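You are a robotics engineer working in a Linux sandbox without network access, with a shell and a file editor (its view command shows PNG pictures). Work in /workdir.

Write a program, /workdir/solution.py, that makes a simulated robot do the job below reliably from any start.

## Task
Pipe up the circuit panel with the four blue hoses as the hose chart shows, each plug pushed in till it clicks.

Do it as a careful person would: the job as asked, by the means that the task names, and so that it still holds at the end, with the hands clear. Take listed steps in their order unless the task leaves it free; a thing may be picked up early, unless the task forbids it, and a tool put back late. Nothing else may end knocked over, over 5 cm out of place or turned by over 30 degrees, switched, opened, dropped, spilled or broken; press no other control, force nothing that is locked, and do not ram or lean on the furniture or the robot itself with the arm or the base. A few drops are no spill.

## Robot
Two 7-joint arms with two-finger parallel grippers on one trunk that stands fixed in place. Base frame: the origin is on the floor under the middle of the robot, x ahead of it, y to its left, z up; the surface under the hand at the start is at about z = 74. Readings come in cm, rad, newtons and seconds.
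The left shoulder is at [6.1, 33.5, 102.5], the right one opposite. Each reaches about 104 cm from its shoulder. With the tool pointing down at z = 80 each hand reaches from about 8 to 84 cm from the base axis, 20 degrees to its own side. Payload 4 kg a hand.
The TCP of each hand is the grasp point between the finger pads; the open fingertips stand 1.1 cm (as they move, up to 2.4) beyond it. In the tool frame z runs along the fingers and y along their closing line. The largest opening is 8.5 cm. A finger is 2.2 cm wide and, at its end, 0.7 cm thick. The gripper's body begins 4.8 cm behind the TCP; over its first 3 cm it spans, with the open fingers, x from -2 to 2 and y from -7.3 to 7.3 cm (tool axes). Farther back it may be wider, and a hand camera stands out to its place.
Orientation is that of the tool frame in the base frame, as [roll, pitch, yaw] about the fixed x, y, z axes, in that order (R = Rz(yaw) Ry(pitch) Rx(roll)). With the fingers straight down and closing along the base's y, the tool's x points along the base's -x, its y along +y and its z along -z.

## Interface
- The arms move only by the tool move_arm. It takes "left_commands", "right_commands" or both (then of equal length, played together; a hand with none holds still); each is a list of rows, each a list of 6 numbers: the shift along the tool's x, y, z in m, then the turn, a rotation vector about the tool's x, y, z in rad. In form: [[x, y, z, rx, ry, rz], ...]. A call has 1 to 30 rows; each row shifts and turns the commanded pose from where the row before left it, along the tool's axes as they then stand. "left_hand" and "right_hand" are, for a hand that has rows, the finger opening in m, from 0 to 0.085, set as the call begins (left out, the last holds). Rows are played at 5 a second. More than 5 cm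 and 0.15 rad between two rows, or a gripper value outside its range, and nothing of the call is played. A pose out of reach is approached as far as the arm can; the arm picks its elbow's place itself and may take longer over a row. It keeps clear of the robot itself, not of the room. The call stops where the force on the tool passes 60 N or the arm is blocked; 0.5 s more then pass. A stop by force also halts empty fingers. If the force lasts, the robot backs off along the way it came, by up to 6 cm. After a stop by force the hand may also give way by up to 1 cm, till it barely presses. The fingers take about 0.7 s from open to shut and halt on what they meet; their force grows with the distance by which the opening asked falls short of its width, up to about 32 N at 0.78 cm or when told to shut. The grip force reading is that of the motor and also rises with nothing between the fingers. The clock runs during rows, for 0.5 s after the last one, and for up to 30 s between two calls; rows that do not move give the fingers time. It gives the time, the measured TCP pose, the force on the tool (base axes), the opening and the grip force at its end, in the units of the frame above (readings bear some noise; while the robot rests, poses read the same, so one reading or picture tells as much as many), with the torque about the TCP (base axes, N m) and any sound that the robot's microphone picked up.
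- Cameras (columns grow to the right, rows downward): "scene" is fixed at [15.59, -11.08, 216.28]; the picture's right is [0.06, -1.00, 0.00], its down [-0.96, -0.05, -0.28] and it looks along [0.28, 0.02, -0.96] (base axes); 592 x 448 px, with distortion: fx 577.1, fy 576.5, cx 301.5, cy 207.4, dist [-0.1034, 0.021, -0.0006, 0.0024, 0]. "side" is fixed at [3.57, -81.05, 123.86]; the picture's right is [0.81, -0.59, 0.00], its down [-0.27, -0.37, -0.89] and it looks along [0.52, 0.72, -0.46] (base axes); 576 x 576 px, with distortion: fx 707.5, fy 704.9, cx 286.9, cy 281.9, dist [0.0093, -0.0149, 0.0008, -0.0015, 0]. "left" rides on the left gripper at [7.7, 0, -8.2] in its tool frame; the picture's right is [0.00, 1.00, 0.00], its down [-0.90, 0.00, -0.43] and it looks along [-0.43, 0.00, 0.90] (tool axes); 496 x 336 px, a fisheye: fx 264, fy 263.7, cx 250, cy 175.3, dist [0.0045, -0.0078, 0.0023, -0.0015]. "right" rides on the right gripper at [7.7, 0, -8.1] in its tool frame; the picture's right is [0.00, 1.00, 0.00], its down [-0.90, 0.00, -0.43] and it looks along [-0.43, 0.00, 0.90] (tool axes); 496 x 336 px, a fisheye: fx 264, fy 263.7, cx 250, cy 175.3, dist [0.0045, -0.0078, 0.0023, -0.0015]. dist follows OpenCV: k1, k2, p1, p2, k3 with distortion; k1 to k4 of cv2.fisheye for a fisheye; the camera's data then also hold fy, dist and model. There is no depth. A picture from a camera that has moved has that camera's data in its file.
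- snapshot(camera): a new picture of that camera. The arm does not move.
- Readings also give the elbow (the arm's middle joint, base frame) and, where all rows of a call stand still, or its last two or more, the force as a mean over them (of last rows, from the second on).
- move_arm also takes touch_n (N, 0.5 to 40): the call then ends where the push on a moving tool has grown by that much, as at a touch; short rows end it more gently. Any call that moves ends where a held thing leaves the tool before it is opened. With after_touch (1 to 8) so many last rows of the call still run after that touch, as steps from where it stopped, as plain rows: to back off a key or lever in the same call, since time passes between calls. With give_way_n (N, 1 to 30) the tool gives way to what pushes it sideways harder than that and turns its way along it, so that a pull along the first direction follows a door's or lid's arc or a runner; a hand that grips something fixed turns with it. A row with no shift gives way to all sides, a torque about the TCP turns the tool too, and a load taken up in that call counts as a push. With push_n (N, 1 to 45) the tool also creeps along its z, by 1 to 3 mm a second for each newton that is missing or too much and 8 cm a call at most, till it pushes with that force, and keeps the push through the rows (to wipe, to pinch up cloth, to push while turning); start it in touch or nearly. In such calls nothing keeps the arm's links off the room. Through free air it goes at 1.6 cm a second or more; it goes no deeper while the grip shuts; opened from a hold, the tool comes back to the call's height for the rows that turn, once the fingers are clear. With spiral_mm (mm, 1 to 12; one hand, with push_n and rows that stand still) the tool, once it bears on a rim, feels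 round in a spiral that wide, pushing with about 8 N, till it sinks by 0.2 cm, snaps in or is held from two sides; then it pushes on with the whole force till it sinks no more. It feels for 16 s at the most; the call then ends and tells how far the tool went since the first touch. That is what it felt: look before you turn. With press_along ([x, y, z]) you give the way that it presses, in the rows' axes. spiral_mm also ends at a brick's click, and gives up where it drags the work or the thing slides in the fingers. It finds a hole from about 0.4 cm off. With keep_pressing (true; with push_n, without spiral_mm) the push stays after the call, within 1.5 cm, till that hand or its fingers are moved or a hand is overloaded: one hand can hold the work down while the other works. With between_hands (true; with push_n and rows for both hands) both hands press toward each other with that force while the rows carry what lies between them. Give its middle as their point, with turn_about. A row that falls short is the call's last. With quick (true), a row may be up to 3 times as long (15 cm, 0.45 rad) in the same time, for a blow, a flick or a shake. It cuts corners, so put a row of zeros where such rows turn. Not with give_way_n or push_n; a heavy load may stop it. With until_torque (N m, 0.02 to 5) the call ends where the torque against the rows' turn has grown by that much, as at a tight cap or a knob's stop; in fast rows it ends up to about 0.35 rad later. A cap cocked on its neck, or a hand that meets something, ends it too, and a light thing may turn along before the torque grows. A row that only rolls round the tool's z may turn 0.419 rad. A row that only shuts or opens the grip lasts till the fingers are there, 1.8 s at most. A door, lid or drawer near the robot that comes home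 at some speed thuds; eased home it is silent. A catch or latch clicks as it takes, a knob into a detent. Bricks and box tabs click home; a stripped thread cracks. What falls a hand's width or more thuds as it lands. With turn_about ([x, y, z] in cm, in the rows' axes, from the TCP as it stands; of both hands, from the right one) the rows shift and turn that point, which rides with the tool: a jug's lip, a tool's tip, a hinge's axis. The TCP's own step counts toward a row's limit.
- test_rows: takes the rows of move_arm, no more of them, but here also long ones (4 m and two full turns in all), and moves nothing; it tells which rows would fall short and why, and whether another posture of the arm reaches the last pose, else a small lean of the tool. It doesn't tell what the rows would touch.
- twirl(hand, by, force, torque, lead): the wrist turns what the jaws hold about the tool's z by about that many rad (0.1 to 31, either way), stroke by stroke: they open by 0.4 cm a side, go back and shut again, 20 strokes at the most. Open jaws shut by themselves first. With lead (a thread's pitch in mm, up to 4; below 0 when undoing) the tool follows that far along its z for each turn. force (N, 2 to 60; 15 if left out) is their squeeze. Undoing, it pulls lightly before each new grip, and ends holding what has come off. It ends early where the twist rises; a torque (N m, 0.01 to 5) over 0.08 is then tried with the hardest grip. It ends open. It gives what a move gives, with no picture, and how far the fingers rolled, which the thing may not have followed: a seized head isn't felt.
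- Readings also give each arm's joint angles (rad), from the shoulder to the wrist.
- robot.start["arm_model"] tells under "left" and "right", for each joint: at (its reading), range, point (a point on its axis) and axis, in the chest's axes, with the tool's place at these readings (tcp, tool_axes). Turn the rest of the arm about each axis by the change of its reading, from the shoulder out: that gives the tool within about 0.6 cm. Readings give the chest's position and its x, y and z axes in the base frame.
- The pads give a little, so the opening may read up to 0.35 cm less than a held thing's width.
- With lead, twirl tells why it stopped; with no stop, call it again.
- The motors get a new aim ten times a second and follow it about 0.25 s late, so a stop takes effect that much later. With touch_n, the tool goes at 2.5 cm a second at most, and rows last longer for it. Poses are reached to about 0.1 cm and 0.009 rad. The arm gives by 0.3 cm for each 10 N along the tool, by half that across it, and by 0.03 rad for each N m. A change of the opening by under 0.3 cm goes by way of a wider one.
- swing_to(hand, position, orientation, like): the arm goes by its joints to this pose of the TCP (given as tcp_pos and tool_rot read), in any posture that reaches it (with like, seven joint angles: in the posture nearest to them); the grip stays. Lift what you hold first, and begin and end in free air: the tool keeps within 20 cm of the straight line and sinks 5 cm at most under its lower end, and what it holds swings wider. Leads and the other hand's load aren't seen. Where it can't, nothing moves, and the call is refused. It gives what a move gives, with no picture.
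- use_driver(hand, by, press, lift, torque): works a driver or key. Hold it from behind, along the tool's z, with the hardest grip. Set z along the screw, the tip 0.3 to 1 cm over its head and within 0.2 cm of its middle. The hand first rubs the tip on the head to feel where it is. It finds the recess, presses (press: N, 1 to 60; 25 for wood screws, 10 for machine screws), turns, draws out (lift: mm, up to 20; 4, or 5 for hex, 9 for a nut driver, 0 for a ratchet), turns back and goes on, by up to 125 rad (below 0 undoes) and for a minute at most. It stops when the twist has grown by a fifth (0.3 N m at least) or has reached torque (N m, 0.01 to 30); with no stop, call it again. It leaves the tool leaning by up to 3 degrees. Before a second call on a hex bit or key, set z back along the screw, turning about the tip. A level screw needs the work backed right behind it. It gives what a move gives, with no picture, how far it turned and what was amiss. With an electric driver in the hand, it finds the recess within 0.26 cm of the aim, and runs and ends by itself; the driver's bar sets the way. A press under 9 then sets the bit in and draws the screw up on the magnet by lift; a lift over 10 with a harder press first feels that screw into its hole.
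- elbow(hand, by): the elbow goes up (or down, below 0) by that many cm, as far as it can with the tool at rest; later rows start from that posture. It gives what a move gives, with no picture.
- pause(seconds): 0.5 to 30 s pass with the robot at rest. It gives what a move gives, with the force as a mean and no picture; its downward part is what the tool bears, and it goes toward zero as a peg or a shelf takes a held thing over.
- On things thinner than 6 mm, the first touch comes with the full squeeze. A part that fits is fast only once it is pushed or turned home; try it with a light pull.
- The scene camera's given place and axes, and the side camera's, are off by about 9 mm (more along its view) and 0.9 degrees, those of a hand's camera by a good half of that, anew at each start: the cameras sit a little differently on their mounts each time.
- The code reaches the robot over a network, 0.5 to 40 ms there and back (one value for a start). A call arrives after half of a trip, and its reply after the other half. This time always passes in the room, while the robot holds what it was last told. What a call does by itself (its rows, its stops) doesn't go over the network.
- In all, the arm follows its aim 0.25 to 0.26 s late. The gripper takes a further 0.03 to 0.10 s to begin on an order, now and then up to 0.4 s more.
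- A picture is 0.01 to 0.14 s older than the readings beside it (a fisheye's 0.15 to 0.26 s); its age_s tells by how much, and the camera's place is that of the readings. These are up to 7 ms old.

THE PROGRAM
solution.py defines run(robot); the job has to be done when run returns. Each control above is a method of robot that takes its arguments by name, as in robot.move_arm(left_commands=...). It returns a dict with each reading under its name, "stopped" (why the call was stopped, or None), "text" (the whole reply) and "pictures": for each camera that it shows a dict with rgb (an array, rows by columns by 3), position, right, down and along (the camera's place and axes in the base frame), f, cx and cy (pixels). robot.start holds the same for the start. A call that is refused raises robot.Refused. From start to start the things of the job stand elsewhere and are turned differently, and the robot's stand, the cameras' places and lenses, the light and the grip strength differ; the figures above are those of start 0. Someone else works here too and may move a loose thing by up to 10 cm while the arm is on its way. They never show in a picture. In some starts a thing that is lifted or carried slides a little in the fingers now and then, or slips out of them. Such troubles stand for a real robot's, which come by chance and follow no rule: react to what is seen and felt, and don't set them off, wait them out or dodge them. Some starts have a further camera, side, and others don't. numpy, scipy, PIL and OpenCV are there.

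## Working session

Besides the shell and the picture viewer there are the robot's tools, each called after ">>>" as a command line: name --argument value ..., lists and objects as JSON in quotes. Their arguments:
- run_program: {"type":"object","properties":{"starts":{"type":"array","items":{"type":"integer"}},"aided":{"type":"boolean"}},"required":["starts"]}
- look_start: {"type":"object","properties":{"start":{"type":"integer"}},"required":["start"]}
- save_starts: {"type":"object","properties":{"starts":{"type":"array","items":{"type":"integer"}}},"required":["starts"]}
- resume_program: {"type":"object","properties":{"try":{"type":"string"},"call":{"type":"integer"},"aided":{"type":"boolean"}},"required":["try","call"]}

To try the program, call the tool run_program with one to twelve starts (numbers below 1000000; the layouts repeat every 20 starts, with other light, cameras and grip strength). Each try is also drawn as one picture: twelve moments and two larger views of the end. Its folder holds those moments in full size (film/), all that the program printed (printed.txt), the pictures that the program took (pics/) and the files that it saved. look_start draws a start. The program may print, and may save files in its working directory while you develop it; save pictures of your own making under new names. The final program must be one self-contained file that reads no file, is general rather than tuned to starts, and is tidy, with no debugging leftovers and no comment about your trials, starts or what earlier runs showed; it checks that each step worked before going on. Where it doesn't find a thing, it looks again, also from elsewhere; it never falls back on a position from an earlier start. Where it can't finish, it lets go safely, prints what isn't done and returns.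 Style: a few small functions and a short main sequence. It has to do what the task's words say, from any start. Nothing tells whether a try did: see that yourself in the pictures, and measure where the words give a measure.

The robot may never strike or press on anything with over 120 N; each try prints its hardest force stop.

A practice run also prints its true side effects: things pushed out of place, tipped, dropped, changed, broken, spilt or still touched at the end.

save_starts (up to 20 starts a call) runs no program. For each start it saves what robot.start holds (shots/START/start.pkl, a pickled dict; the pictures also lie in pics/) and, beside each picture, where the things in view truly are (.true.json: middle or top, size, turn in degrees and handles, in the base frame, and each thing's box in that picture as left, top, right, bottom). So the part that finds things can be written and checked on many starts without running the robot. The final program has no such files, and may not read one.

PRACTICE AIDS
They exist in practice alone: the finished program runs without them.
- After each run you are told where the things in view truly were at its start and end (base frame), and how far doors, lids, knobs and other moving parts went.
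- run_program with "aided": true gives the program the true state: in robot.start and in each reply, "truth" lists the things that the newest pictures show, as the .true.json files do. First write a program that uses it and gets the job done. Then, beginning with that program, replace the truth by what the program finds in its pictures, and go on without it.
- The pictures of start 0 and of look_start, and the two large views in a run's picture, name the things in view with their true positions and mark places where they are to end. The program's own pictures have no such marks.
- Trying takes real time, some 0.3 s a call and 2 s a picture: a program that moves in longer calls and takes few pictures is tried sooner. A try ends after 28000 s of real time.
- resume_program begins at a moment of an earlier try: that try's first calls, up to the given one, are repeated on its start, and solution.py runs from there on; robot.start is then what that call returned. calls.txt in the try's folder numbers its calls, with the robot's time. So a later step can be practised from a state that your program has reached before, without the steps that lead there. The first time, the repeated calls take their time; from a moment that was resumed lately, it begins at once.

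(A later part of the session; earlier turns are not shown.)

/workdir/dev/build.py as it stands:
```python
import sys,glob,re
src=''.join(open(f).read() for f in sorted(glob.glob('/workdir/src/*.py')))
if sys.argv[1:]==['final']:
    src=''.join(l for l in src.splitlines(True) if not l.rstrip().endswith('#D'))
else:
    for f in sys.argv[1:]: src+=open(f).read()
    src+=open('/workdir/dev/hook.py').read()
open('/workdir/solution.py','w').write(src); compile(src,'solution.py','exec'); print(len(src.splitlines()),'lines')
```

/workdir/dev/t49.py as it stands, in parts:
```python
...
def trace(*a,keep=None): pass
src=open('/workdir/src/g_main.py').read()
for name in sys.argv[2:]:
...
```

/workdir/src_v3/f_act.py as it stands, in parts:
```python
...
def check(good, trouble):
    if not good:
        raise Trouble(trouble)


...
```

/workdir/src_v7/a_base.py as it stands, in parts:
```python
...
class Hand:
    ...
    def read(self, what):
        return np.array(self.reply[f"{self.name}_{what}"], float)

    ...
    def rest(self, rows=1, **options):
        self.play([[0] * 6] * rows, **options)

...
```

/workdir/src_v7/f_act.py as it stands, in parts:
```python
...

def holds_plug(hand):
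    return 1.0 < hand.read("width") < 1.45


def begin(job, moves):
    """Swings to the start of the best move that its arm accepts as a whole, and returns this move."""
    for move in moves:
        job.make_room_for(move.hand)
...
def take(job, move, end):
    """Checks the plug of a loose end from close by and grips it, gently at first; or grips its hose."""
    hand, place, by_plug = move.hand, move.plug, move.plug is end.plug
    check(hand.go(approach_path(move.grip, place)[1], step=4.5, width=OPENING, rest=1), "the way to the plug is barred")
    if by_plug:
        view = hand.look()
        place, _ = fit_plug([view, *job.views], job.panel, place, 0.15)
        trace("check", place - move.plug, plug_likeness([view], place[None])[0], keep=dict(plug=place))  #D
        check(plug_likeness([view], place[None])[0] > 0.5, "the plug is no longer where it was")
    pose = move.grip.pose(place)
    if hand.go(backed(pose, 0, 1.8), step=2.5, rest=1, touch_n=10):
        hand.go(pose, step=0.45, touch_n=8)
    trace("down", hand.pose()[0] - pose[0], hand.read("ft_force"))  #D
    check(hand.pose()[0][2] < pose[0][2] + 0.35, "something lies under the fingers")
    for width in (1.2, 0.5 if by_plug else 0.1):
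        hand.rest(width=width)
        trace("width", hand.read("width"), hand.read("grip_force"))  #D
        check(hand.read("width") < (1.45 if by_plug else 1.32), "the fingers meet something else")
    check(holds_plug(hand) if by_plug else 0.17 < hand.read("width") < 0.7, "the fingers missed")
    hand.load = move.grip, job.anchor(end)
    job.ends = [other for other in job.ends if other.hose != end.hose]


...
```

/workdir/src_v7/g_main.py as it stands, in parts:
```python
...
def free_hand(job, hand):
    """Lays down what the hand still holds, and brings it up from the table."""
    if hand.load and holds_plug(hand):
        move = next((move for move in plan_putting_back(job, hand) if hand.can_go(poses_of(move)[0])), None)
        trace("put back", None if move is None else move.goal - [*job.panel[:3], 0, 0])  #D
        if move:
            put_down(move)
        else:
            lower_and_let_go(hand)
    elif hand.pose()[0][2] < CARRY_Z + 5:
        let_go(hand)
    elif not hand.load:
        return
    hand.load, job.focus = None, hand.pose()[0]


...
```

```bash
cd /workdir; cat src/d_hoses.py src/e_plan.py
```

```text
# ---------------------------------------------------------------- plugs and hoses
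# A plug's place is (x, y, z, yaw, pitch): the middle of its black body and the way its tip points.

PLUG_RADIUS, PLUG_TIP, PLUG_TAIL, SEATED = 0.65, 2.3, 1.65, 1.3
HOSE_LENGTH, HALF_STEPS = 44.7, 30


def tip_way(plug):
    yaw, pitch = np.radians(np.moveaxis(plug[..., 3:], -1, 0))
    return np.stack([np.cos(yaw) * np.cos(pitch), np.sin(yaw) * np.cos(pitch), np.sin(pitch)], -1)


def plug_likeness(views, plugs):
    """How well each of these places fits a black barrel with a hose behind it; about 1 for a true plug."""
    middle, axis = plugs[:, None, :3], tip_way(plugs)[:, None]
    length, across = grid([-1.0, -0.35, 0.35, 1.0], [-1, 1]).reshape(-1, 2, 1).transpose(1, 0, 2)
    end, beside = grid([-1, 1], [-0.45, 0.45]).reshape(-1, 2, 1).transpose(1, 0, 2)
    total, weight = 0, 0
    for view in views:
        sight = middle - view.place()[0]
        normal = np.cross(axis, unit(sight))
        sine = np.maximum(np.linalg.norm(normal, axis=-1, keepdims=True), 0.3)
        cosine = (axis * unit(sight)).sum(-1, keepdims=True)
        normal, bulge = unit(normal), 0.47 * np.where(end > 0, np.abs(cosine), -cosine)
        outline = [np.concatenate([length * axis + across * (PLUG_RADIUS + gap) * normal,
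                                   end * (1.3 + (bulge + gap) / sine) * axis + beside * normal], 1) for gap in (-0.22, 0.22)]
        inside, outside, line = (view.sample(view.maps, middle + points) for points in
                                 (*outline, np.array([[-2.0], [-2.6], [-3.2], [2.0]]) * axis))
        edge = inside[..., 0] - outside[..., 0]
        score = 0.6 * (edge + 0.4 * inside[..., 1])[:, :8].mean(1) + 0.4 * edge[:, 8:].mean(1) + line[..., 1] @ [0.15, 0.1, 0.05, -0.1]
        seen = outside[..., 2].min(1) * 900 / (sight[:, 0] ** 2).sum(1).clip(400)
        total, weight = total + seen * score, weight + seen
    return total / (weight + 0.1)


def fit_plug(views, panel, plug, spread):
    """The best place near a guess, and its likeness; a plug that can lie flat is taken to do so."""
    fits = []
    for flat in (True, False):
        best, random = np.array(plug, float), np.random.default_rng(0)
        for shrink in 0.7 ** np.arange(8):
            trials = best + random.normal(size=(200, 5)) * shrink * [spread, spread, spread, 15, 15]
            lowest = ground(panel, trials[:, :3]) + PLUG_RADIUS
            trials[:, 2], trials[:, 4] = (lowest, 0) if flat else (np.maximum(trials[:, 2], lowest), trials[:, 4])
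            best = trials[np.argsort(-plug_likeness(views, trials))[:15]].mean(0)
        fits.append((best, plug_likeness(views, best[None])[0]))
    return fits[0] if fits[0][1] > fits[1][1] - 0.06 else fits[1]


def find_plugs(views, panel):
    """The places of the plugs that the views show on the table and the panel."""
    space = grid(panel[0] + np.arange(-22, 36, 0.5), np.arange(-70, 70, 0.5), panel[2] + np.arange(0.65, 9, 0.6))
    black, _, clear = np.moveaxis([view.sample(cv2.blur(view.maps, (3, 3)), space) for view in views], -1, 0)
    dark = np.where(clear.sum(0) > 1.9, (black + 1 - clear).min(0), 0) * (space[..., 2] > ground(panel, space) + 0.4)
    dark = cv2.blur(dark.astype(np.float32), (2, 2), anchor=(0, 0)) * 0.3 + dark * 0.7
    seeds = space[dark > 0.6]
    ways = grid(np.arange(0, 360, 20), [-50, -25, 0, 25]).reshape(-1, 2)
    trials = np.concatenate([np.repeat(seeds, len(ways), 0), np.tile(ways, (len(seeds), 1))], 1)
    likeness = plug_likeness(views, trials) if len(trials) else np.zeros(1)
    fits = []
    while likeness.max() > 0.45:
        seed = trials[likeness.argmax()]
        fits.append(fit_plug(views, panel, seed, 0.4))
        likeness[np.linalg.norm((trials[:, :3] - seed[:3]) * [1, 1, 0.3], axis=1) < 1.3] = 0
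    plugs, known = [], [part_points(panel, name).mean(0) + 0.6 * UP for name in ("coil", "knob")]
    for plug, score in sorted(fits, key=lambda fit: -fit[1]):
        offsets = np.array(known) - plug[:3]
        in_line = any(np.linalg.norm(np.cross(offsets, unit(plug[:3] - view.place()[0])), axis=1).min() < 1.4 for view in views)
        if score > (0.85 if in_line else 0.6) and np.linalg.norm(offsets, axis=1).min() > 1.2:
            plugs.append(plug)
            known.append(plug[:3])
    return plugs


def follow_hose(evidence, panel, plug, steps=HALF_STEPS):
    """Many trial paths from a plug to the middle of its hose or farther, with their scores and last directions."""
    bends = grid(np.radians([-38, -26, -15, -6, 0, 6, 15, 26, 38]), np.radians([-35, -14, 0, 14, 35])).reshape(-1, 2)
    ways, scores = -tip_way(plug)[None], np.zeros(1)
    paths = (plug[:3] + PLUG_TAIL * ways)[:, None]
    for _ in range(steps):
        across = unit(np.cross(ways, UP) + [1e-6, 0, 0])[:, None]
        trials = unit(ways[:, None] + np.tan(bends[:, :1]) * across + np.tan(bends[:, 1:]) * np.cross(across, ways[:, None]))
        points = paths[:, -1:] + HOSE_LENGTH / 2 / HALF_STEPS * trials
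        height = points[..., 2] - ground(panel, points, -0.2) - 0.2
        hose, weight = np.moveaxis(sum(view.sample(image, points) for view, image in evidence), -1, 0)
        gain = (hose + 0.12) / (weight + 0.3)
        gain -= 0.7 * (bends ** 2).sum(1) + 0.012 * height.clip(0, 8) + 2 * (-height - 0.1).clip(0)
        points, trials, totals = points.reshape(-1, 3), trials.reshape(-1, 3), (scores[:, None] + gain).ravel()
        keep = best_of_each(np.c_[points, trials] * 2, totals, 1)[:2500]
        retraced = np.linalg.norm((paths[keep // len(bends), :-3] - points[keep, None]) * [1, 1, 0.25], axis=2) < 0.65
        totals[keep] -= 0.5 * retraced.any(1)
        keep = keep[best_of_each(points[keep] / 2, totals[keep], 25)[:500]]
        paths, ways, scores = np.concatenate([paths[keep // len(bends)], points[keep, None]], 1), trials[keep], totals[keep]
    return paths, scores, ways


def best_of_each(cells, scores, count):
    """The indices of the few best scores in each cell of a unit grid, the best first."""
    keys = np.rint(cells).astype(np.int64) @ 1000 ** np.arange(cells.shape[1], dtype=np.int64)
    order = np.lexsort((-scores, keys))
    order = order[np.arange(len(order)) - np.searchsorted(keys[order], keys[order]) < count]
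    return order[np.argsort(-scores[order])]


def join_halves(one, other):
    """The rating (near 0.8 for a true hose) and the course of the best hose made of two halves."""
    gaps = np.linalg.norm(one[0][:, None, -1] - other[0][:, -1], axis=2)
    ratings = one[1][:, None] + other[1] - 3 * gaps.clip(0.3, 8) - 3 * (1 + one[2] @ other[2].T)
    j = ratings.argmax(1)
    shared = np.linalg.norm(one[0][:, :-2, None] - other[0][j, None, :-2], axis=3).min(2) < 0.5
    ratings = ratings.max(1) - 0.4 * shared.sum(1)
    i = ratings.argmax()
    return ratings[i] / (2 * HALF_STEPS), np.concatenate([one[0][i], other[0][j[i], -2::-1]])


def hose_evidence(view, panel):
    """How much each pixel speaks for a hose, and its weight; the fingers and the blue valve have none."""
    image, weight = cv2.GaussianBlur(view.maps[..., 1], (0, 0), 0.8), view.clear.copy()
    view.paint(weight, part_points(panel, "valve"), 0)
    return np.dstack([weight * image / np.maximum(cv2.dilate(image, np.ones((5, 5))), 0.3), weight])


def pair_off(evidence, panel, plugs, anchors, expected):
    """Which plugs share a hose: for the index of each plug, the index of the other one and the course to it.

    `anchors` are seated plugs, counted after the loose ones; their other ends are likely near the `expected` place."""
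    halves = [follow_hose(evidence, panel, end) for end in plugs + anchors]
    gains, courses = {}, {}
    for i, j in itertools.combinations(range(len(halves)), 2):
        if i < len(plugs):
            rating, courses[i, j] = join_halves(halves[i], halves[j])
            nearness = np.exp(-np.sum((plugs[i][:2] - expected) ** 2) / 100)
            gains[i, j] = rating - 0.55 + 0.15 * nearness * (j >= len(plugs))
    trace("ratings", {k: round(float(v), 2) for k, v in gains.items() if v > -0.15})  #D
    partners = {}
    for i, j in best_matching(gains, list(range(len(halves))))[1]:
        partners[i], partners[j] = (j, courses[i, j]), (i, courses[i, j][::-1])
    return partners


def whole_course(evidence, panel, plug):
    """The likeliest course of a hose of which only one plug is known."""
    paths, scores, _ = follow_hose(evidence, panel, plug, 2 * HALF_STEPS)
    return paths[scores.argmax()]


def best_matching(gains, ends):
    """The total gain and the pairs of the best way to pair ends off."""
    if len(ends) < 2:
        return 0, []
    options = [best_matching(gains, ends[1:])]
    for other in ends[1:]:
        if gains.get((ends[0], other), 0) > 0:
            gain, pairs = best_matching(gains, [end for end in ends[1:] if end != other])
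            options.append((gain + gains[ends[0], other], pairs + [(ends[0], other)]))
    return max(options, key=lambda option: option[0])


# ---------------------------------------------------------------- planning
# A plug is taken with the fingers slanted over its hose, so that it stands upright when they slant the other way.

BODY_BOXES = np.array([[(-2, -7, -9), (2, 7, -5)], [(-3.8, -4.3, -14), (3.8, 4.3, -7.5)], [(-4.7, -4.7, -36), (4.7, 4.7, -14)],
                       [(0, -5, -19), (9, 5, -14.5)], [(6.5, -1.6, -11.6), (10.3, 1.6, -7.6)], [(-6, -1.6, -12), (-3.8, 1.6, -9)]])
# Where a hose can catch on the hand: camera, knuckles, socket, corners of the wrist plate.
HOOKS = np.array([(8, 0, -10), (0, 6, -8), (0, -6, -8), (-5, 0, -11), (4.5, 4.5, -17), (4.5, -4.5, -17)])
OPENING, CELL = 2.4, 0.25
CARRY_Z, HANGING_Z, TOUCHDOWN_Z = TABLE_Z + 19, TABLE_Z + 52, TABLE_Z + 40
FINGERTIPS = np.concatenate([box_points(box, 0.4) for width in (1.3, OPENING) for box in finger_boxes(width)[[0, 4]]])
HAND_FINE, HAND_COARSE = (np.concatenate([box_points(box, spacing) for box in (*finger_boxes(OPENING)[[1, 2, 3, 5, 6, 7]], *BODY_BOXES)])
                          for spacing in (1.0, 3.0))


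class Obstacles:
    """Height maps of what the hand must not touch, of a berth around that, and of the hoses; also the places already tried."""

    def __init__(self, panel, chart, plugs, courses, tried):
        self.panel, self.tried = panel, tried
        cells = grid(np.arange(0, 120, CELL), np.arange(-90, 90, CELL), [0])[:, :, 0]
        back, left, _ = np.moveaxis((cells - [*chart[:2], 0]) @ turn("z", chart[2]), -1, 0)
        stand = (np.abs(left) < 22) * (back < 21) * np.clip((back + 1) / np.tan(CHART_LEAN), 0, 28)
        hard = np.maximum(ground(panel, cells), panel[2] + np.maximum(stand, 17 * (cells[..., 0] < 16))).astype(np.float32)
        self.hoses = np.zeros_like(hard)
        for plug in plugs:
            self.raise_to(hard, plug[:3] + np.linspace(-PLUG_TAIL, 1.3, 12)[:, None] * tip_way(plug), PLUG_RADIUS)
        for course in courses:
            self.raise_to(self.hoses, np.linspace(course[:-1], course[1:], 4).reshape(-1, 3), 0.3)
        self.hard, self.berth = cv2.dilate(hard, np.ones((3, 3))), cv2.dilate(hard, np.ones((13, 13))) + 1

    @staticmethod
    def raise_to(heights, points, radius):
        for x, y, z in points[np.argsort(points[:, 2])]:
            spot = np.zeros((9, 9), np.float32)
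            cv2.circle(spot, (4, 4), round(radius / CELL - 0.2), z + radius, -1)
            window = heights[max(round(x / CELL) - 4, 0):, max(round((y + 90) / CELL) - 4, 0):][:9, :9]
            np.maximum(window, spot[:len(window), :window.shape[1]], out=window)

    @staticmethod
    def depth(heights, points):
        """How far each point lies under a height map."""
        i, j = (np.clip(np.rint((points[..., k] + 90 * k) / CELL).astype(int), 0, heights.shape[k] - 1) for k in (0, 1))
        return heights[i, j] - points[..., 2]

    @staticmethod
    def hand_points(grip, plug):
        """Points of the fingertips and of the rest of a hand that holds a plug; the tips may come up to a port under it."""
        p, R = grip.pose(plug)
        tips = p + FINGERTIPS @ R.T
        return tips[(np.abs(tips - plug[:3])[:, :2].max(1) > 1.2) | (plug[4] != -90)], p + HAND_FINE @ R.T

    def fits(self, grip, plug):
        return max(self.depth(self.hard, points).max() for points in self.hand_points(grip, plug)) < 0.2

    def cost(self, grip, plug):
        """What speaks against the hand holding a plug at this place."""
        tips, body = self.hand_points(grip, plug)
        if self.depth(self.hard, tips).max() > 0 or self.depth(self.hard, body).max() > -0.2:
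            return np.inf
        tries = sum(np.linalg.norm((plug - place)[:2]) < 1.2 and abs(wrapped(plug[3] - place[3])) < 25 for place in self.tried)
        return (0.6 * np.clip(self.depth(self.berth, body).max(), 0, 2) + 0.4 * np.clip(self.depth(self.hoses, body).max() + 0.5, 0, 4)
                + (3 if plug[4] == -90 else 8) * np.clip(4 * self.depth(self.hoses, tips).max(), 0, 1) + grip.dislike + 1.5 * tries)

    def clear(self, p, R):
        """Whether the hand keeps a good way off in all of these poses."""
        points = p[..., None, :] + np.concatenate([HAND_COARSE, FINGERTIPS[::40]]) @ np.swapaxes(R, -1, -2)
        return self.depth(self.berth, points).max() < 0


class Grip:
    """How a plug sits in the fingers: their slant against it, its middle in tool axes, and whether the camera faces its hose."""

    def __init__(self, slant, middle, flipped=True, dislike=0.0):
        self.slant, self.middle, self.dislike = slant, np.array(middle), dislike
        self.flip = turn("z", 180 * flipped)
        self.tip_way = -self.axes(180, 0)[0]

    def axes(self, yaw, pitch):
        return tool_axes(yaw - 180, self.slant + pitch) @ self.flip

    def pose(self, plug):
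        """The tool's pose with the plug at this place; standing upright, its yaw points to the hand."""
        R = self.axes(*plug[3:])
        return plug[:3] - R @ self.middle, R

    def place(self, p, R):
        """The plug's place with the tool in this pose."""
        return np.r_[p + R @ self.middle, bearing(R @ self.flip[:, 1]) + 90, np.degrees(np.arcsin(0.999 * R[2] @ self.tip_way))]


SLANTED = [Grip(38, (0.22, 0, 2.35)), Grip(30, (0.08, 0, 2.31), dislike=0.4), Grip(22, (-0.02, 0, 2.22), dislike=1.0)]
UPRIGHT = [Grip(0, (0, 0, 1.95), flipped) for flipped in (True, False)]

# A move begins in `posture`, takes `plug` unless it is held already, and follows `path` to over `goal`, if there is one.
Move = collections.namedtuple("Move", "cost hand grip plug path goal posture", defaults=[None] * 6)


def backed(pose, back, up):
    p, R = pose
    return p - back * R[:, 2] + up * UP, R


def approach_path(grip, plug):
    """A pose high over a plug, one from which the camera checks it, and the one that takes it."""
    take = grip.pose(plug)
    return [(take[0] + 22 * UP, grip.axes(plug[3], min(0, 15 - grip.slant))), backed(take, 5, 5), take]


def leaving_path(pose, back):
    return [backed(pose, back, 1), backed(pose, 1.5 * back, 12), backed(pose, 1.5 * back, 18)]


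def carry_path(grip, start, goal, anchor):
    """Poses that lift a plug and bring it over its goal, turning it so that its hose to an anchor does not wrap round it."""
    change, (before, after) = goal - start, (bearing(place[:2] - anchor[:2]) for place in (start, goal))
    change[3] = wrapped(goal[3] - after) + wrapped(after - before) - wrapped(start[3] - before)
    places = start + np.linspace(0, 1, 6)[:, None] * change
    places[:, 2] = np.r_[max(min(start[2] + 8, CARRY_Z), start[2]), np.linspace(max(start[2], CARRY_Z), CARRY_Z, 5)]
    return [grip.pose(place) for place in places]


def lifting_path(grip, plug, over):
    """Poses that lift a plug until its hose hangs free over a place."""
    return [grip.pose(plug + [0, 0, 8, 0, 0]), grip.pose(np.r_[over[:2], HANGING_Z, plug[3], -60])]


def laying_path(grip, spot, goal, twist):
    """Poses that set the lower end of a hanging hose down beyond a spot and draw it to over a goal, turning by `twist`."""
    yaw = goal[3] - twist
    top = spot[:2] + 3 * heading(spot[3]) + 6 * heading(yaw)
    drawing = np.linspace(np.r_[top, TOUCHDOWN_Z, yaw, -60], np.r_[goal[:2], CARRY_Z - 3, goal[3:]], 4)
    return [grip.pose(place) for place in (np.r_[top, HANGING_Z, yaw, -60], *drawing)]


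def poses_of(move):
    """All poses of a move, and those of them that lie in free air."""
    before = [] if move.plug is None else approach_path(move.grip, move.plug)
    goal = None if move.goal is None else move.grip.pose(move.goal)
    after = [] if goal is None else [goal, *leaving_path(goal, 6 * (move.goal[4] == -90))]
    return before + move.path + after, before[:2] + move.path


def path_costs(hand, poses, swing):
    """The postures in which a path can be begun, and for each how hard the arm finds it to follow."""
    now = hand.read("joint angles")
    q = postures = hand.chain.postures(*poses[0], now) if swing else now[None]
    if not len(postures):
        return []
    costs = hand.chain.swing_cost(now, postures)
    for p, R in zip(*between(poses if swing else [hand.pose(), *poses], 6, 0.25)):
        for _ in range(2):
            q, error = hand.chain.step(q, p, R)
        costs = np.maximum(costs, np.where(error < 0.05, hand.chain.strain(q), np.inf))
    return zip(postures, costs + 0.05 * np.abs(postures - now).max(1))


def best_moves(obstacles, moves, count=5, swing=True):
    """The best few moves that an arm can make, each with the posture to begin in."""
    ticket, found = itertools.count(), []
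    queue = sorted((move.cost, next(ticket), move) for move in moves)
    while queue and queue[0][0] < np.inf and len(found) < count:
        move = heapq.heappop(queue)[2]
        poses, free = poses_of(move)
        if move.posture is not None:
            found.append(move)
        elif obstacles.clear(*between(free, 4, 0.25)):
            for posture, cost in path_costs(move.hand, poses, swing):
                heapq.heappush(queue, (move.cost + cost, next(ticket), move._replace(cost=move.cost + cost, posture=posture)))
    return found


def best_of(plans):
    return sorted(itertools.chain(*plans), key=lambda move: move.cost)[:6]


def seat(panel, port, yaw=0):
    """The place of a plug that is home in a port."""
    return np.r_[on_panel(panel, PORTS[port]) + SEATED * UP, yaw, -90]


def seats_and_costs(obstacles, grip, port, hose_way):
    """A port's seat turned every way that the hand fits; it should lean away from the side on which the hose is to lie."""
    goals = [seat(obstacles.panel, port, yaw) for yaw in range(0, 360, 15)]
    costs = [obstacles.cost(grip, goal) + 1 + heading(goal[3]) @ hose_way for goal in goals]
    return [(goal, cost) for goal, cost in zip(goals, costs) if cost < np.inf]


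def free_spots(obstacles, anchor, reaches, scatter):
    """Places on the table, best first, where a plug is easy to take even if it ends up a little off; its hose leads to an anchor."""
    offsets = [np.r_[np.sqrt(k / 13) * heading(137.5 * k), 0, 6 * (k % 3 - 1), 0] * scatter for k in range(14)]
    spots = []
    for way, reach, skew in grid(np.arange(0, 360, 8), reaches, [0] if scatter > 3 else [0, -40, 40]).reshape(-1, 3):
        spot = np.r_[anchor[:2] + reach * heading(way), obstacles.panel[2] + PLUG_RADIUS, way + skew, 0]
        x, y, _ = (spot[:3] - obstacles.panel[:3]) @ turn("z", obstacles.panel[3])
        if 2.5 * scatter - 17 < x < 15 and abs(y) < 52 - 2 * scatter and obstacles.cost(UPRIGHT[0], spot) < np.inf:
            costs = [min(5, *(obstacles.cost(grip, place) for grip in SLANTED[:2])) for place in spot + offsets]
            spots.append((np.mean(costs) + 0.05 * abs(reach - np.mean(reaches)) + 0.01 * abs(skew), spot))
    chosen = []
    for cost, spot in sorted(spots, key=lambda spot: spot[0]):
        if all(np.linalg.norm((spot - other) * [1, 1, 0, 0.1, 0]) > 4.5 for _, other in chosen):
            chosen.append((cost, spot))
    return chosen


def handles(panel, plug, course):
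    """Places to pick a loose end up by, on the plug and along its hose, each with its distance from the plug."""
    if plug is not None:
        yield plug, 0
    for k in range(2, 26, 2):
        way, lowest = unit(course[k - 1] - course[k + 1]), ground(panel, course[k], 1.0) + 0.55
        if abs(way[2]) < 0.7 and course[k, 2] > lowest - 0.8:
            yield np.r_[course[k, :2], max(course[k, 2] - 0.6, lowest), bearing(way), 0], PLUG_TAIL + k * HOSE_LENGTH / 2 / HALF_STEPS
```

```bash
cd /workdir; ls runs | tail -20; for d in runs/027_start*; do echo -n "$d: "; grep -a "width" $d/trace.txt | awk '{print $(NF-1), $NF}' | sed -n '2p;4p;6p;8p' | tr '\n' ';'; echo; done; grep -a width runs/027_start68/trace.txt | head -4; ls -d runs/03* runs/02[89]*
```

```text
020_start76
021_start76
022_start76
023_start56
024_start74
025_start76
026_start56
027_start60
027_start61
027_start67
027_start68
027_start69
027_start71
027_start73
027_start77
027_start90
027_start92
027_start94
027_start96
028_start68
runs/027_start60: 1.26 19.7;1.2 13.8;1.34 20.2;1.28 16.1;
runs/027_start61: 1.28 19.0;1.18 13.6;1.28 18.7;1.19 13.9;
runs/027_start67: 1.33 17.7;1.23 18.7;1.24 18.2;1.27 17.2;
runs/027_start68: 1.27 17.9;1.23 12.2;1.19 12.6;1.27 12.1;
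runs/027_start69: 1.32 32.2;1.21 31.5;1.26 31.8;1.2 26.6;
runs/027_start71: 1.26 22.1;1.17 19.0;1.25 19.3;1.32 21.9;
runs/027_start73: 1.29 27.9;1.24 28.3;1.26 28.3;1.2 21.7;
runs/027_start77: 1.29 23.9;1.2 22.2;1.19 25.4;1.3 30.7;
runs/027_start90: 1.28 32.8;1.22 35.8;1.28 25.8;1.19 25.3;
runs/027_start92: 1.26 32.1;1.19 38.1;1.28 31.6;1.18 33.3;
runs/027_start94: 1.28 23.3;1.33 23.0;1.19 25.3;0.32 28.0;
runs/027_start96: 1.3 18.7;1.21 16.2;1.33 19.6;1.22 16.9;
#38 t=106 r=180 width 1.27 2.6
#39 t=107 r=181 width 1.27 17.9
#68 t=195 r=380 width 1.23 0.4
#69 t=196 r=382 width 1.23 12.2
runs/028_start68ls: cannot access 'runs/03*': No such file or directory
```

```bash
cd /workdir; cat runs/028_start68/printed.txt | head -20; python - <<'E'
import re
p='src/f_act.py'; s=open(p).read()
s=s.replace("for width in (1.2, 0.5 if by_plug else 0.1):","for width in (1.2, 0):")
s=s.replace('''def holds_plug(hand):
    return 1.0 < hand.read("width") < 1.45
''','''def holds_plug(hand):
    return 1.0 < hand.read("width") < 1.45


def holds_hose(hand):
    return 0.17 < hand.read("width") <= 1.0
''')
s=s.replace('''check(holds_plug(hand) if by_plug else 0.17 < hand.read("width") < 0.7, "the fingers missed")''','''check(holds_plug(hand) if by_plug else holds_hose(hand) and hand.read("width") < 0.7, "the fingers missed")''')
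open(p,'w').write(s)
p='src/g_main.py'; s=open(p).read()
s=s.replace("    if hand.load and holds_plug(hand):\n","    if hand.load and (holds_plug(hand) or holds_hose(hand)):\n")
s=s.replace('''    elif not hand.load:
        return
''','''    elif hand.load:
        hand.rest(width=OPENING)
    else:
        return
''')
open(p,'w').write(s)
E
cat dev/hook.py; grep -ah "width" runs/0[12]*/trace.txt | awk '{print $(NF-1)}' | awk '$1<1.1' | sort -n | uniq -c | tr '\n' ';'
```

```text
half [42.06, -22.7, 76.92] 1.22 12.6 [0.8, 0.0, 0.2] []
half [42.06, -22.7, 76.92] 1.22 12.7 [-0.2, 0.7, 0.1] []
shut [42.06, -22.7, 76.92] 1.22 21.5 [0.8, -0.7, -0.5] []
shut [42.06, -22.7, 76.92] 1.22 20.4 [0.2, -0.2, -0.5] []
70 [38.13, -6.71, 93.9] 1.22 20.6 [0.4, -0.3, -0.8] []
71 [38.14, -6.49, 85.61] 1.22 21.0 [-0.8, -0.3, -0.3] []
74 [38.62, -6.68, 83.59] 1.22 20.3 [0.0, -0.4, -0.3] []
75 [38.33, -6.68, 81.32] 1.2 20.7 [0.5, -0.9, 1.6] ['the right tool went since the first touch: [-0.06, 0.0, -1.17]', 'heard: snap']


# ---- dev hook
import pickle as _pk, time as _tm, traceback as _tb
_LOG=[]; _T0=_tm.time(); _NOW=[0]
def trace(*a,keep=None):
    with open('trace.txt','a') as f: print(f'#{len(_LOG)-1} t={_NOW[0]:.0f} r={_tm.time()-_T0:.0f}',*[np.round(x,2) if isinstance(x,(float,np.floating)) else x for x in a],file=f)
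    if keep is not None: _KEPT.append((len(_LOG)-1,a[0],keep))
_KEPT=[]
class _Rec:
    def __init__(s, robot):
        s._r=robot; s.start=robot.start; s.Refused=robot.Refused; _LOG.append(('start',{},robot.start))
    def __getattr__(s,name):
        f=getattr(s._r,name)
        def call(**k):
            try: r=f(**k)
            except s.Refused as e:
                _LOG.append((name,k,{'refused':str(e)})); trace(name,'REFUSED',str(e)[:200]); raise
            _LOG.append((name,k,r)); _NOW[0]=r.get('time_s',_NOW[0])
            extra=[l for l in r['text'].splitlines() if l.startswith(('heard','the '))]
            if (r.get('stopped') or extra) and 'spiral_mm' not in k: trace('   >',name,(r.get('stopped') or '')[:160],extra)
            return r
        return call
_run=run
def run(robot):
    np.set_printoptions(precision=2,suppress=True,linewidth=200)
    try: _run(_Rec(robot))
    except Exception:
        trace(_tb.format_exc()); raise
    finally:
        print('sim',round(_NOW[0]),'real',round(_tm.time()-_T0),'cpu',round(_tm.process_time()))
        _pk.dump(_LOG,open('log.pkl','wb')); _pk.dump(_KEPT,open('kept.pkl','wb'))
     10 0.0;      4 0.01;      1 0.02;      1 0.03;      1 0.21;      1 0.22;      1 0.23;      7 0.24;      5 0.25;      4 0.26;      4 0.27;      7 0.28;      5 0.29;      3 0.3;      5 0.31;     10 0.32;      6 0.33;      2 0.34;      1 0.37;      1 0.4;      1 0.46;      1 0.48;      1 0.49;      1 0.5;      1 0.86;
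```

```bash
cd /workdir; python dev/build.py
```

```text
1365 lines
```

>>> run_program --starts '[62,63,64,65,66,75,78,119,88,80,36,114]'

```text
start 62: the program ran to its end; ended at 750 s after 262 calls; force stops 0; side effects: none; picture: runs/029_start62/film.png
truly, at the start (base frame, cm): air hose middle [54.8, 42.4, 74.3]; hose plug middle [42.5, 46.9, 74.6], turned -100.0 degrees; hose plug middle [41.7, 42.2, 74.6], turned -100.0 degrees; air hose middle [34.2, 28.5, 74.3]; hose plug middle [27.5, 24.2, 74.6], turned -116.0 degrees; hose plug middle [25.4, 19.9, 74.6], turned -116.0 degrees; air hose middle [52.5, -35.2, 74.3]; hose plug middle [42.6, -26.5, 74.7], turned -121.0 degrees; hose plug middle [40.1, -30.6, 74.6], turned -121.0 degrees; air hose middle [36.4, -23.4, 74.9]; hose plug middle [23.8, -23.8, 74.6], turned -79.0 degrees; hose plug middle [24.7, -28.5, 74.6], turned -79.0 degrees; hose chart middle [72.8, -1.4, 87.3], turned -102.0 degrees; light switch rocker middle [88.5, 42.0, 114.3], turned to 7.0 degrees (shut -7.0, open 7.0)
truly, at the end (base frame, cm): air hose middle [42.3, 15.5, 82.0]; hose plug middle [37.1, 8.1, 81.1], turned 158.0 degrees; hose plug middle [47.8, 18.5, 81.4], turned -27.0 degrees; air hose middle [46.4, 7.9, 79.3]; hose plug middle [37.1, 3.2, 81.0], turned 156.0 degrees; hose plug middle [48.1, 6.5, 82.0], turned 147.0 degrees; air hose middle [47.8, -15.0, 81.7]; hose plug middle [37.1, -15.8, 80.4], turned -111.0 degrees; hose plug middle [48.1, -6.5, 82.0], turned -132.0 degrees; air hose middle [44.1, -8.0, 82.0]; hose plug middle [37.1, -9.8, 80.4], turned -160.0 degrees; hose plug middle [37.1, -1.8, 81.1], turned 40.0 degrees; orange t-shirt middle [45.2, -75.9, 78.0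]
truly, parts that move: light switch rocker turns from -7 (shut) to 7 (open) degrees: 7 at the start, 7 to 7 on the way, 7 at the end
B to IN is done.
FRONT to OUT is done.
REAR to A is done.
AIR to P is done.
sim 750 real 1194 cpu 97

start 63: the program ran to its end; ended at 871 s after 282 calls; force stops 0; side effects: none; picture: runs/029_start63/film.png
truly, at the start (base frame, cm): air hose middle [56.3, 31.4, 74.3]; hose plug middle [45.4, 38.7, 74.6], turned -114.0 degrees; hose plug middle [43.5, 34.3, 74.6], turned -114.0 degrees; air hose middle [42.8, 21.4, 74.3]; hose plug middle [31.1, 23.2, 74.6], turned -107.0 degrees; hose plug middle [29.7, 18.6, 74.6], turned -107.0 degrees; air hose middle [46.5, -28.0, 74.3]; hose plug middle [33.1, -27.3, 74.6], turned -74.0 degrees; hose plug middle [34.4, -31.9, 74.6], turned -74.0 degrees; air hose middle [45.2, -45.4, 74.3]; hose plug middle [32.9, -40.6, 74.6], turned -100.0 degrees; hose plug middle [32.0, -45.4, 74.6], turned -100.0 degrees; hose chart middle [75.9, -4.3, 87.3], turned -98.0 degrees
truly, at the end (base frame, cm): air hose middle [52.8, 4.3, 87.8]; hose plug middle [52.8, 13.5, 81.4], turned -50.0 degrees; hose plug middle [42.1, 3.2, 81.0], turned -110.0 degrees; air hose middle [48.1, -7.3, 86.1]; hose plug middle [42.1, -1.8, 81.0], turned 159.0 degrees; hose plug middle [53.1, 1.5, 82.0], turned -53.0 degrees; air hose middle [48.9, -14.5, 82.0]; hose plug middle [42.1, -6.8, 81.1], turned 158.0 degrees; hose plug middle [42.1, -14.8, 80.4], turned -155.0 degrees; air hose middle [52.5, -20.5, 82.0]; hose plug middle [42.1, -20.8, 80.4], turned -128.0 degrees; hose plug middle [53.1, -11.5, 82.0], turned -153.0 degrees
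FRONT to OUT is done.
B to IN is done.
REAR to A is done.
AIR to P is done.
sim 871 real 1335 cpu 105

start 64: the program ran to its end; ended at 838 s after 276 calls; force stops 0; side effects: none; picture: runs/029_start64/film.png
truly, at the start (base frame, cm): air hose middle [49.4, 43.9, 74.3]; hose plug middle [36.5, 46.6, 74.6], turned -91.0 degrees; hose plug middle [36.4, 41.8, 74.6], turned -91.0 degrees; air hose middle [50.7, 32.6, 74.3]; hose plug middle [38.2, 36.5, 74.6], turned -97.0 degrees; hose plug middle [37.6, 31.7, 74.6], turned -97.0 degrees; air hose middle [49.6, -24.5, 74.3]; hose plug middle [36.7, -27.9, 74.6], turned -58.0 degrees; hose plug middle [39.2, -32.0, 74.7], turned -58.0 degrees; air hose middle [35.8, -32.9, 74.3]; hose plug middle [25.3, -24.4, 74.6], turned -98.0 degrees; hose plug middle [24.6, -29.1, 74.6], turned -98.0 degrees; hose chart middle [75.4, -0.6, 87.3], turned -92.0 degrees
truly, at the end (base frame, cm): air hose middle [47.9, 10.3, 81.4]; hose plug middle [47.8, 18.5, 81.4], turned -31.0 degrees; hose plug middle [37.1, 8.2, 81.0], turned -41.0 degrees; air hose middle [44.8, 9.3, 81.4]; hose plug middle [37.1, 3.2, 81.0], turned 158.0 degrees; hose plug middle [48.1, 6.5, 82.0], turned -45.0 degrees; air hose middle [43.0, -9.8, 81.1]; hose plug middle [37.2, -1.8, 81.1], turned 38.0 degrees; hose plug middle [37.1, -9.8, 80.4], turned -139.0 degrees; air hose middle [42.9, -14.0, 81.9]; hose plug middle [37.1, -15.8, 80.4], turned -22.0 degrees; hose plug middle [48.1, -6.5, 82.0], turned -130.0 degrees; orange t-shirt middle [45.2, -75.9, 78.0]
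FRONT to OUT is done.
B to IN is done.
REAR to A is done.
AIR to P is done.
sim 838 real 1328 cpu 110

start 65: the program ran to its end; ended at 766 s after 285 calls; force stops 0; side effects: none; picture: runs/029_start65/film.png
truly, at the start (base frame, cm): air hose middle [39.0, 39.3, 74.3]; hose plug middle [28.1, 46.7, 74.6], turned -114.0 degrees; hose plug middle [26.2, 42.3, 74.6], turned -114.0 degrees; air hose middle [32.4, 27.5, 74.3]; hose plug middle [24.1, 19.8, 74.6], turned -62.0 degrees; hose plug middle [26.4, 15.5, 74.6], turned -62.0 degrees; air hose middle [53.6, -24.8, 74.3]; hose plug middle [40.6, -26.4, 74.6], turned -72.0 degrees; hose plug middle [42.0, -30.9, 74.6], turned -72.0 degrees; air hose middle [45.1, -36.0, 74.3]; hose plug middle [32.1, -34.3, 74.6], turned -87.0 degrees; hose plug middle [32.4, -39.1, 74.6], turned -87.0 degrees; hose chart middle [71.6, -3.8, 87.3], turned -72.0 degrees; light switch rocker middle [88.5, 42.0, 114.3], turned to 7.0 degrees (shut -7.0, open 7.0)
truly, at the end (base frame, cm): air hose middle [42.3, 15.6, 82.1]; hose plug middle [37.1, 8.2, 81.0], turned 158.0 degrees; hose plug middle [47.8, 18.5, 81.4], turned -31.0 degrees; air hose middle [41.3, 1.2, 81.8]; hose plug middle [37.1, 3.3, 81.1], turned 169.0 degrees; hose plug middle [48.1, 6.5, 82.0], turned -34.0 degrees; air hose middle [44.5, -4.5, 82.0]; hose plug middle [37.1, -9.8, 80.4], turned -67.0 degrees; hose plug middle [37.1, -1.8, 81.0], turned -115.0 degrees; air hose middle [44.0, -9.1, 81.7]; hose plug middle [48.1, -6.4, 82.0], turned -8.0 degrees; hose plug middle [37.1, -15.8, 80.4], turned 158.0 degrees; orange t-shirt middle [45.2, -75.9, 78.0]
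truly, parts that move: light switch rocker turns from -7 (shut) to 7 (open) degrees: 7 at the start, 7 to 7 on the way, 7 at the end
REAR to A is done.
AIR to P is done.
B to IN is done.
FRONT to OUT is done.
sim 766 real 1268 cpu 83

start 66: the program ran to its end; ended at 764 s after 258 calls; force stops 0; side effects: none; picture: runs/029_start66/film.png
truly, at the start (base frame, cm): air hose middle [55.3, 45.4, 74.3]; hose plug middle [42.2, 46.4, 74.6], turned -84.0 degrees; hose plug middle [42.7, 41.6, 74.6], turned -84.0 degrees; air hose middle [54.0, 29.4, 74.3]; hose plug middle [41.7, 32.2, 74.6], turned -101.0 degrees; hose plug middle [40.7, 27.5, 74.6], turned -101.0 degrees; air hose middle [47.2, -34.7, 74.3]; hose plug middle [37.5, -25.8, 74.6], turned -122.0 degrees; hose plug middle [35.0, -29.8, 74.6], turned -122.0 degrees; air hose middle [44.4, -47.8, 74.3]; hose plug middle [34.0, -39.8, 74.6], turned -117.0 degrees; hose plug middle [31.9, -44.1, 74.6], turned -117.0 degrees; hose chart middle [68.6, -6.0, 87.3], turned -82.0 degrees
truly, at the end (base frame, cm): air hose middle [39.5, 14.3, 81.1]; hose plug middle [47.8, 18.5, 81.4], turned -30.0 degrees; hose plug middle [37.1, 8.2, 81.0], turned -68.0 degrees; air hose middle [38.2, 2.7, 82.6]; hose plug middle [48.1, 6.4, 82.1], turned -55.0 degrees; hose plug middle [37.1, 3.2, 81.0], turned -158.0 degrees; air hose middle [42.2, -1.5, 81.8]; hose plug middle [37.1, -1.8, 81.0], turned -83.0 degrees; hose plug middle [37.1, -9.8, 80.4], turned -135.0 degrees; air hose middle [47.3, -15.4, 81.5]; hose plug middle [37.1, -15.8, 80.4], turned -112.0 degrees; hose plug middle [48.1, -6.5, 82.0], turned -115.0 degrees; orange t-shirt middle [45.2, -75.9, 78.0]
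B to IN is done.
FRONT to OUT is done.
REAR to A is done.
AIR to P is done.
sim 764 real 1367 cpu 103

start 75: the program ran to its end; ended at 742 s after 270 calls; force stops 0; side effects: none; picture: runs/029_start75/film.png
truly, at the start (base frame, cm): air hose middle [46.1, 45.7, 74.3]; hose plug middle [34.2, 40.1, 74.6], turned -54.0 degrees; hose plug middle [37.0, 36.2, 74.6], turned -54.0 degrees; air hose middle [49.5, 27.2, 74.3]; hose plug middle [36.7, 30.0, 74.6], turned -92.0 degrees; hose plug middle [36.5, 25.2, 74.6], turned -92.0 degrees; air hose middle [51.2, -28.7, 74.9]; hose plug middle [38.1, -28.4, 74.6], turned -79.0 degrees; hose plug middle [39.1, -33.1, 74.6], turned -79.0 degrees; air hose middle [45.6, -34.9, 74.3]; hose plug middle [33.5, -40.0, 74.6], turned -57.0 degrees; hose plug middle [36.1, -44.0, 74.6], turned -57.0 degrees; hose chart middle [78.1, -2.5, 87.3], turned -83.0 degrees
truly, at the end (base frame, cm): air hose middle [45.0, 9.0, 81.3]; hose plug middle [52.8, 13.5, 81.4], turned -26.0 degrees; hose plug middle [42.1, 3.2, 81.0], turned -67.0 degrees; air hose middle [45.1, -2.1, 84.1]; hose plug middle [53.1, 1.5, 82.0], turned -76.0 degrees; hose plug middle [42.1, -1.8, 81.0], turned -156.0 degrees; air hose middle [45.4, -12.5, 82.1]; hose plug middle [42.1, -6.8, 81.0], turned 8.0 degrees; hose plug middle [42.1, -14.8, 80.4], turned -138.0 degrees; air hose middle [52.9, -20.1, 81.7]; hose plug middle [42.1, -20.8, 80.4], turned -126.0 degrees; hose plug middle [53.1, -11.5, 82.0], turned -134.0 degrees
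truly, parts that move: light switch rocker turns from -7 (shut) to 7 (open) degrees: 7 at the start, 7 to 7 on the way, 7 at the end
B to IN is done.
FRONT to OUT is done.
REAR to A is done.
AIR to P is done.
sim 742 real 1177 cpu 84

start 78: the program ran to its end; ended at 820 s after 281 calls; force stops 0; side effects: none; picture: runs/029_start78/film.png
truly, at the start (base frame, cm): air hose middle [54.9, 38.3, 74.3]; hose plug middle [42.0, 40.5, 74.6], turned -89.0 degrees; hose plug middle [42.0, 35.7, 74.6], turned -89.0 degrees; air hose middle [47.3, 29.7, 74.3]; hose plug middle [34.5, 32.7, 74.6], turned -93.0 degrees; hose plug middle [34.3, 27.9, 74.6], turned -93.0 degrees; air hose middle [38.5, -17.2, 76.2]; hose plug middle [26.0, -17.5, 74.6], turned -76.0 degrees; hose plug middle [27.1, -22.2, 74.6], turned -76.0 degrees; air hose middle [38.5, -27.4, 74.3]; hose plug middle [25.4, -28.3, 74.6], turned -75.0 degrees; hose plug middle [26.6, -33.0, 74.6], turned -75.0 degrees; hose chart middle [68.5, 0.0, 87.3], turned -101.0 degrees
truly, at the end (base frame, cm): air hose middle [43.2, 9.5, 83.4]; hose plug middle [37.1, 8.2, 81.0], turned 180.0 degrees; hose plug middle [47.8, 18.5, 81.4], turned -39.0 degrees; air hose middle [42.7, 12.5, 82.1]; hose plug middle [48.1, 6.5, 82.0], turned -43.0 degrees; hose plug middle [37.1, 3.3, 81.1], turned 68.0 degrees; air hose middle [40.5, -12.4, 80.6]; hose plug middle [37.1, -1.8, 81.0], turned 22.0 degrees; hose plug middle [37.1, -9.8, 80.4], turned -154.0 degrees; air hose middle [46.8, -15.1, 81.1]; hose plug middle [48.1, -6.5, 82.0], turned -154.0 degrees; hose plug middle [37.1, -15.8, 80.4], turned 68.0 degrees; orange t-shirt middle [45.2, -75.9, 78.0]
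FRONT to OUT is done.
B to IN is done.
REAR to A is done.
AIR to P is done.
sim 820 real 1376 cpu 104

start 119: the program ran to its end; ended at 1163 s after 368 calls; force stops 0; side effects: none; picture: runs/029_start119/film.png
truly, at the start (base frame, cm): air hose middle [55.0, 44.9, 74.3]; hose plug middle [43.7, 51.7, 74.6], turned -111.0 degrees; hose plug middle [42.0, 47.2, 74.6], turned -111.0 degrees; air hose middle [45.3, 41.3, 74.3]; hose plug middle [32.0, 43.6, 74.6], turned -69.0 degrees; hose plug middle [33.8, 39.1, 74.6], turned -69.0 degrees; air hose middle [47.5, -23.5, 74.3]; hose plug middle [36.7, -16.1, 74.6], turned -114.0 degrees; hose plug middle [34.7, -20.5, 74.6], turned -115.0 degrees; air hose middle [40.2, -19.8, 74.4]; hose plug middle [30.2, -12.1, 74.6], turned -114.0 degrees; hose plug middle [27.1, -16.0, 74.6], turned -113.0 degrees; hose chart middle [69.8, 1.8, 87.3], turned -100.0 degrees
truly, at the end (base frame, cm): air hose middle [43.4, 28.5, 81.4]; hose plug middle [37.1, 18.2, 81.0], turned 158.0 degrees; hose plug middle [47.8, 28.5, 81.4], turned -51.0 degrees; air hose middle [46.7, 16.7, 81.3]; hose plug middle [48.1, 16.5, 82.0], turned -29.0 degrees; hose plug middle [37.1, 13.2, 81.0], turned -22.0 degrees; air hose middle [47.5, -4.6, 81.5]; hose plug middle [48.1, 3.5, 82.0], turned -131.0 degrees; hose plug middle [37.1, -5.8, 80.4], turned 68.0 degrees; air hose middle [34.4, 6.0, 81.8]; hose plug middle [37.1, 0.2, 80.4], turned -130.0 degrees; hose plug middle [37.1, 8.2, 81.0], turned 70.0 degrees; orange t-shirt middle [45.2, -65.9, 78.0]; shirt basket middle [45.0, -65.5, 76.5], turned -90.0 degrees
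FRONT to OUT is done.
B to IN is done.
REAR to A is done.
AIR to P is done.
sim 1163 real 1853 cpu 180

start 88: the program ran to its end; ended at 803 s after 259 calls; force stops 0; side effects: none; picture: runs/029_start88/film.png
truly, at the start (base frame, cm): air hose middle [52.1, 49.9, 74.3]; hose plug middle [39.0, 48.9, 74.6], turned -75.0 degrees; hose plug middle [40.2, 44.3, 74.6], turned -75.0 degrees; air hose middle [49.0, 38.9, 74.3]; hose plug middle [35.9, 37.9, 74.6], turned -75.0 degrees; hose plug middle [37.1, 33.3, 74.6], turned -75.0 degrees; air hose middle [54.9, -23.2, 74.3]; hose plug middle [42.0, -20.4, 74.6], turned -88.0 degrees; hose plug middle [42.1, -25.2, 74.6], turned -88.0 degrees; air hose middle [41.1, -32.4, 74.3]; hose plug middle [28.3, -29.1, 74.6], turned -94.0 degrees; hose plug middle [28.0, -33.9, 74.6], turned -94.0 degrees; hose chart middle [67.1, -0.6, 87.3], turned -101.0 degrees
truly, at the end (base frame, cm): air hose middle [42.3, 22.5, 82.9]; hose plug middle [47.8, 23.5, 81.4], turned -13.0 degrees; hose plug middle [37.1, 13.2, 81.0], turned -127.0 degrees; air hose middle [37.8, 5.8, 83.8]; hose plug middle [48.1, 11.5, 82.0], turned -39.0 degrees; hose plug middle [37.1, 8.2, 81.0], turned -158.0 degrees; air hose middle [44.4, -1.5, 82.2]; hose plug middle [37.1, -10.8, 80.4], turned 159.0 degrees; hose plug middle [48.1, -1.5, 82.0], turned -17.0 degrees; air hose middle [37.8, 5.3, 81.8]; hose plug middle [37.1, 3.2, 81.0], turned -158.0 degrees; hose plug middle [37.1, -4.8, 80.4], turned 7.0 degrees; orange t-shirt middle [45.2, -70.9, 78.0]
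FRONT to OUT is done.
B to IN is done.
REAR to A is done.
AIR to P is done.
sim 804 real 1276 cpu 98

start 80: the program ran to its end; ended at 755 s after 259 calls; force stops 0; side effects: none; picture: runs/029_start80/film.png
truly, at the start (base frame, cm): air hose middle [53.7, 35.9, 74.3]; hose plug middle [40.6, 34.7, 74.6], turned -74.0 degrees; hose plug middle [41.9, 30.0, 74.6], turned -74.0 degrees; air hose middle [50.2, 23.9, 74.3]; hose plug middle [37.1, 23.1, 74.6], turned -76.0 degrees; hose plug middle [38.3, 18.5, 74.6], turned -76.0 degrees; air hose middle [61.3, -35.7, 74.3]; hose plug middle [48.2, -36.5, 74.6], turned -76.0 degrees; hose plug middle [49.4, -41.1, 74.6], turned -76.0 degrees; air hose middle [48.2, -42.4, 74.3]; hose plug middle [35.2, -40.8, 74.6], turned -50.0 degrees; hose plug middle [38.2, -44.5, 74.6], turned -50.0 degrees
truly, at the end (base frame, cm): air hose middle [58.0, -1.6, 85.0]; hose plug middle [47.1, -1.8, 81.0], turned -75.0 degrees; hose plug middle [57.8, 8.5, 81.4], turned -42.0 degrees; air hose middle [50.7, -6.8, 83.8]; hose plug middle [58.1, -3.5, 82.0], turned -65.0 degrees; hose plug middle [47.1, -6.8, 81.0], turned -143.0 degrees; air hose middle [54.8, -15.5, 81.7]; hose plug middle [47.1, -19.8, 80.4], turned -149.0 degrees; hose plug middle [47.1, -11.8, 81.0], turned 24.0 degrees; air hose middle [55.8, -26.5, 80.8]; hose plug middle [58.2, -16.5, 82.1], turned -123.0 degrees; hose plug middle [47.1, -25.8, 80.4], turned -5.0 degrees
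REAR to A is done.
B to IN is done.
AIR to P is done.
FRONT to OUT is done.
sim 755 real 1211 cpu 72

start 36: the program ran to its end; ended at 771 s after 262 calls; force stops 0; side effects: none; picture: runs/029_start36/film.png
truly, at the start (base frame, cm): air hose middle [55.0, 35.4, 74.3]; hose plug middle [41.9, 37.2, 74.6], turned -87.0 degrees; hose plug middle [42.2, 32.4, 74.6], turned -87.0 degrees; air hose middle [44.8, 26.3, 74.3]; hose plug middle [32.0, 29.1, 74.6], turned -91.0 degrees; hose plug middle [31.9, 24.3, 74.6], turned -91.0 degrees; air hose middle [42.3, -20.5, 76.1]; hose plug middle [30.1, -23.7, 74.6], turned -62.0 degrees; hose plug middle [32.4, -27.9, 74.6], turned -62.0 degrees; air hose middle [53.2, -38.2, 74.3]; hose plug middle [40.6, -41.8, 74.6], turned -64.0 degrees; hose plug middle [42.7, -46.1, 74.6], turned -64.0 degrees; hose chart middle [79.5, -11.8, 87.3], turned -97.0 degrees
truly, at the end (base frame, cm): air hose middle [45.4, 13.5, 87.1]; hose plug middle [52.8, 13.5, 81.4], turned -31.0 degrees; hose plug middle [42.1, 3.2, 81.0], turned -67.0 degrees; air hose middle [46.4, -2.4, 82.1]; hose plug middle [42.1, -1.8, 81.0], turned -167.0 degrees; hose plug middle [53.1, 1.5, 82.0], turned -9.0 degrees; air hose middle [45.5, -14.1, 80.3]; hose plug middle [42.1, -6.9, 81.1], turned -55.0 degrees; hose plug middle [42.1, -14.8, 80.4], turned -146.0 degrees; air hose middle [52.8, -20.4, 81.2]; hose plug middle [53.1, -11.5, 82.0], turned -145.0 degrees; hose plug middle [42.1, -20.8, 80.4], turned 11.0 degrees
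B to IN is done.
REAR to A is done.
FRONT to OUT is done.
AIR to P is done.
sim 771 real 1324 cpu 93

start 114: the program ran to its end; ended at 1739 s after 492 calls; force stops 0; side effects: none; picture: runs/029_start114/film.png
truly, at the start (base frame, cm): air hose middle [40.8, 33.5, 74.3]; hose plug middle [28.3, 37.8, 74.6], turned -99.0 degrees; hose plug middle [27.6, 33.1, 74.6], turned -99.0 degrees; air hose middle [31.0, 21.8, 74.3]; hose plug middle [27.3, 15.6, 74.6], turned -101.0 degrees; hose plug middle [26.3, 10.9, 74.6], turned -101.0 degrees; air hose middle [37.9, -28.4, 74.3]; hose plug middle [24.4, -28.8, 74.6], turned -68.0 degrees; hose plug middle [26.2, -33.3, 74.6], turned -68.0 degrees; air hose middle [42.1, -54.6, 74.3]; hose plug middle [33.3, -44.8, 74.6], turned -127.0 degrees; hose plug middle [30.4, -48.7, 74.6], turned -127.0 degrees; hose chart middle [72.7, -7.5, 87.3], turned -84.0 degrees
truly, at the end (base frame, cm): air hose middle [48.7, 4.7, 83.8]; hose plug middle [47.8, 13.5, 81.4], turned -34.0 degrees; hose plug middle [37.1, 3.2, 81.0], turned -39.0 degrees; air hose middle [48.6, -3.6, 80.2]; hose plug middle [48.1, 1.5, 82.0], turned 176.0 degrees; hose plug middle [37.1, -1.8, 81.0], turned 151.0 degrees; air hose middle [31.0, -12.5, 80.9]; hose plug middle [37.1, -6.8, 81.0], turned -6.0 degrees; hose plug middle [37.1, -14.8, 80.5], turned -149.0 degrees; air hose middle [41.4, -18.7, 82.4]; hose plug middle [37.1, -20.8, 80.4], turned -68.0 degrees; hose plug middle [48.1, -11.5, 82.0], turned -134.0 degrees
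truly, parts that move: light switch rocker turns from -7 (shut) to 7 (open) degrees: 7 at the start, 7 to 7 on the way, 7 at the end
REAR to A is done.
B to IN is done.
AIR to P is done.
FRONT to OUT is done.
sim 1739 real 2885 cpu 406
```

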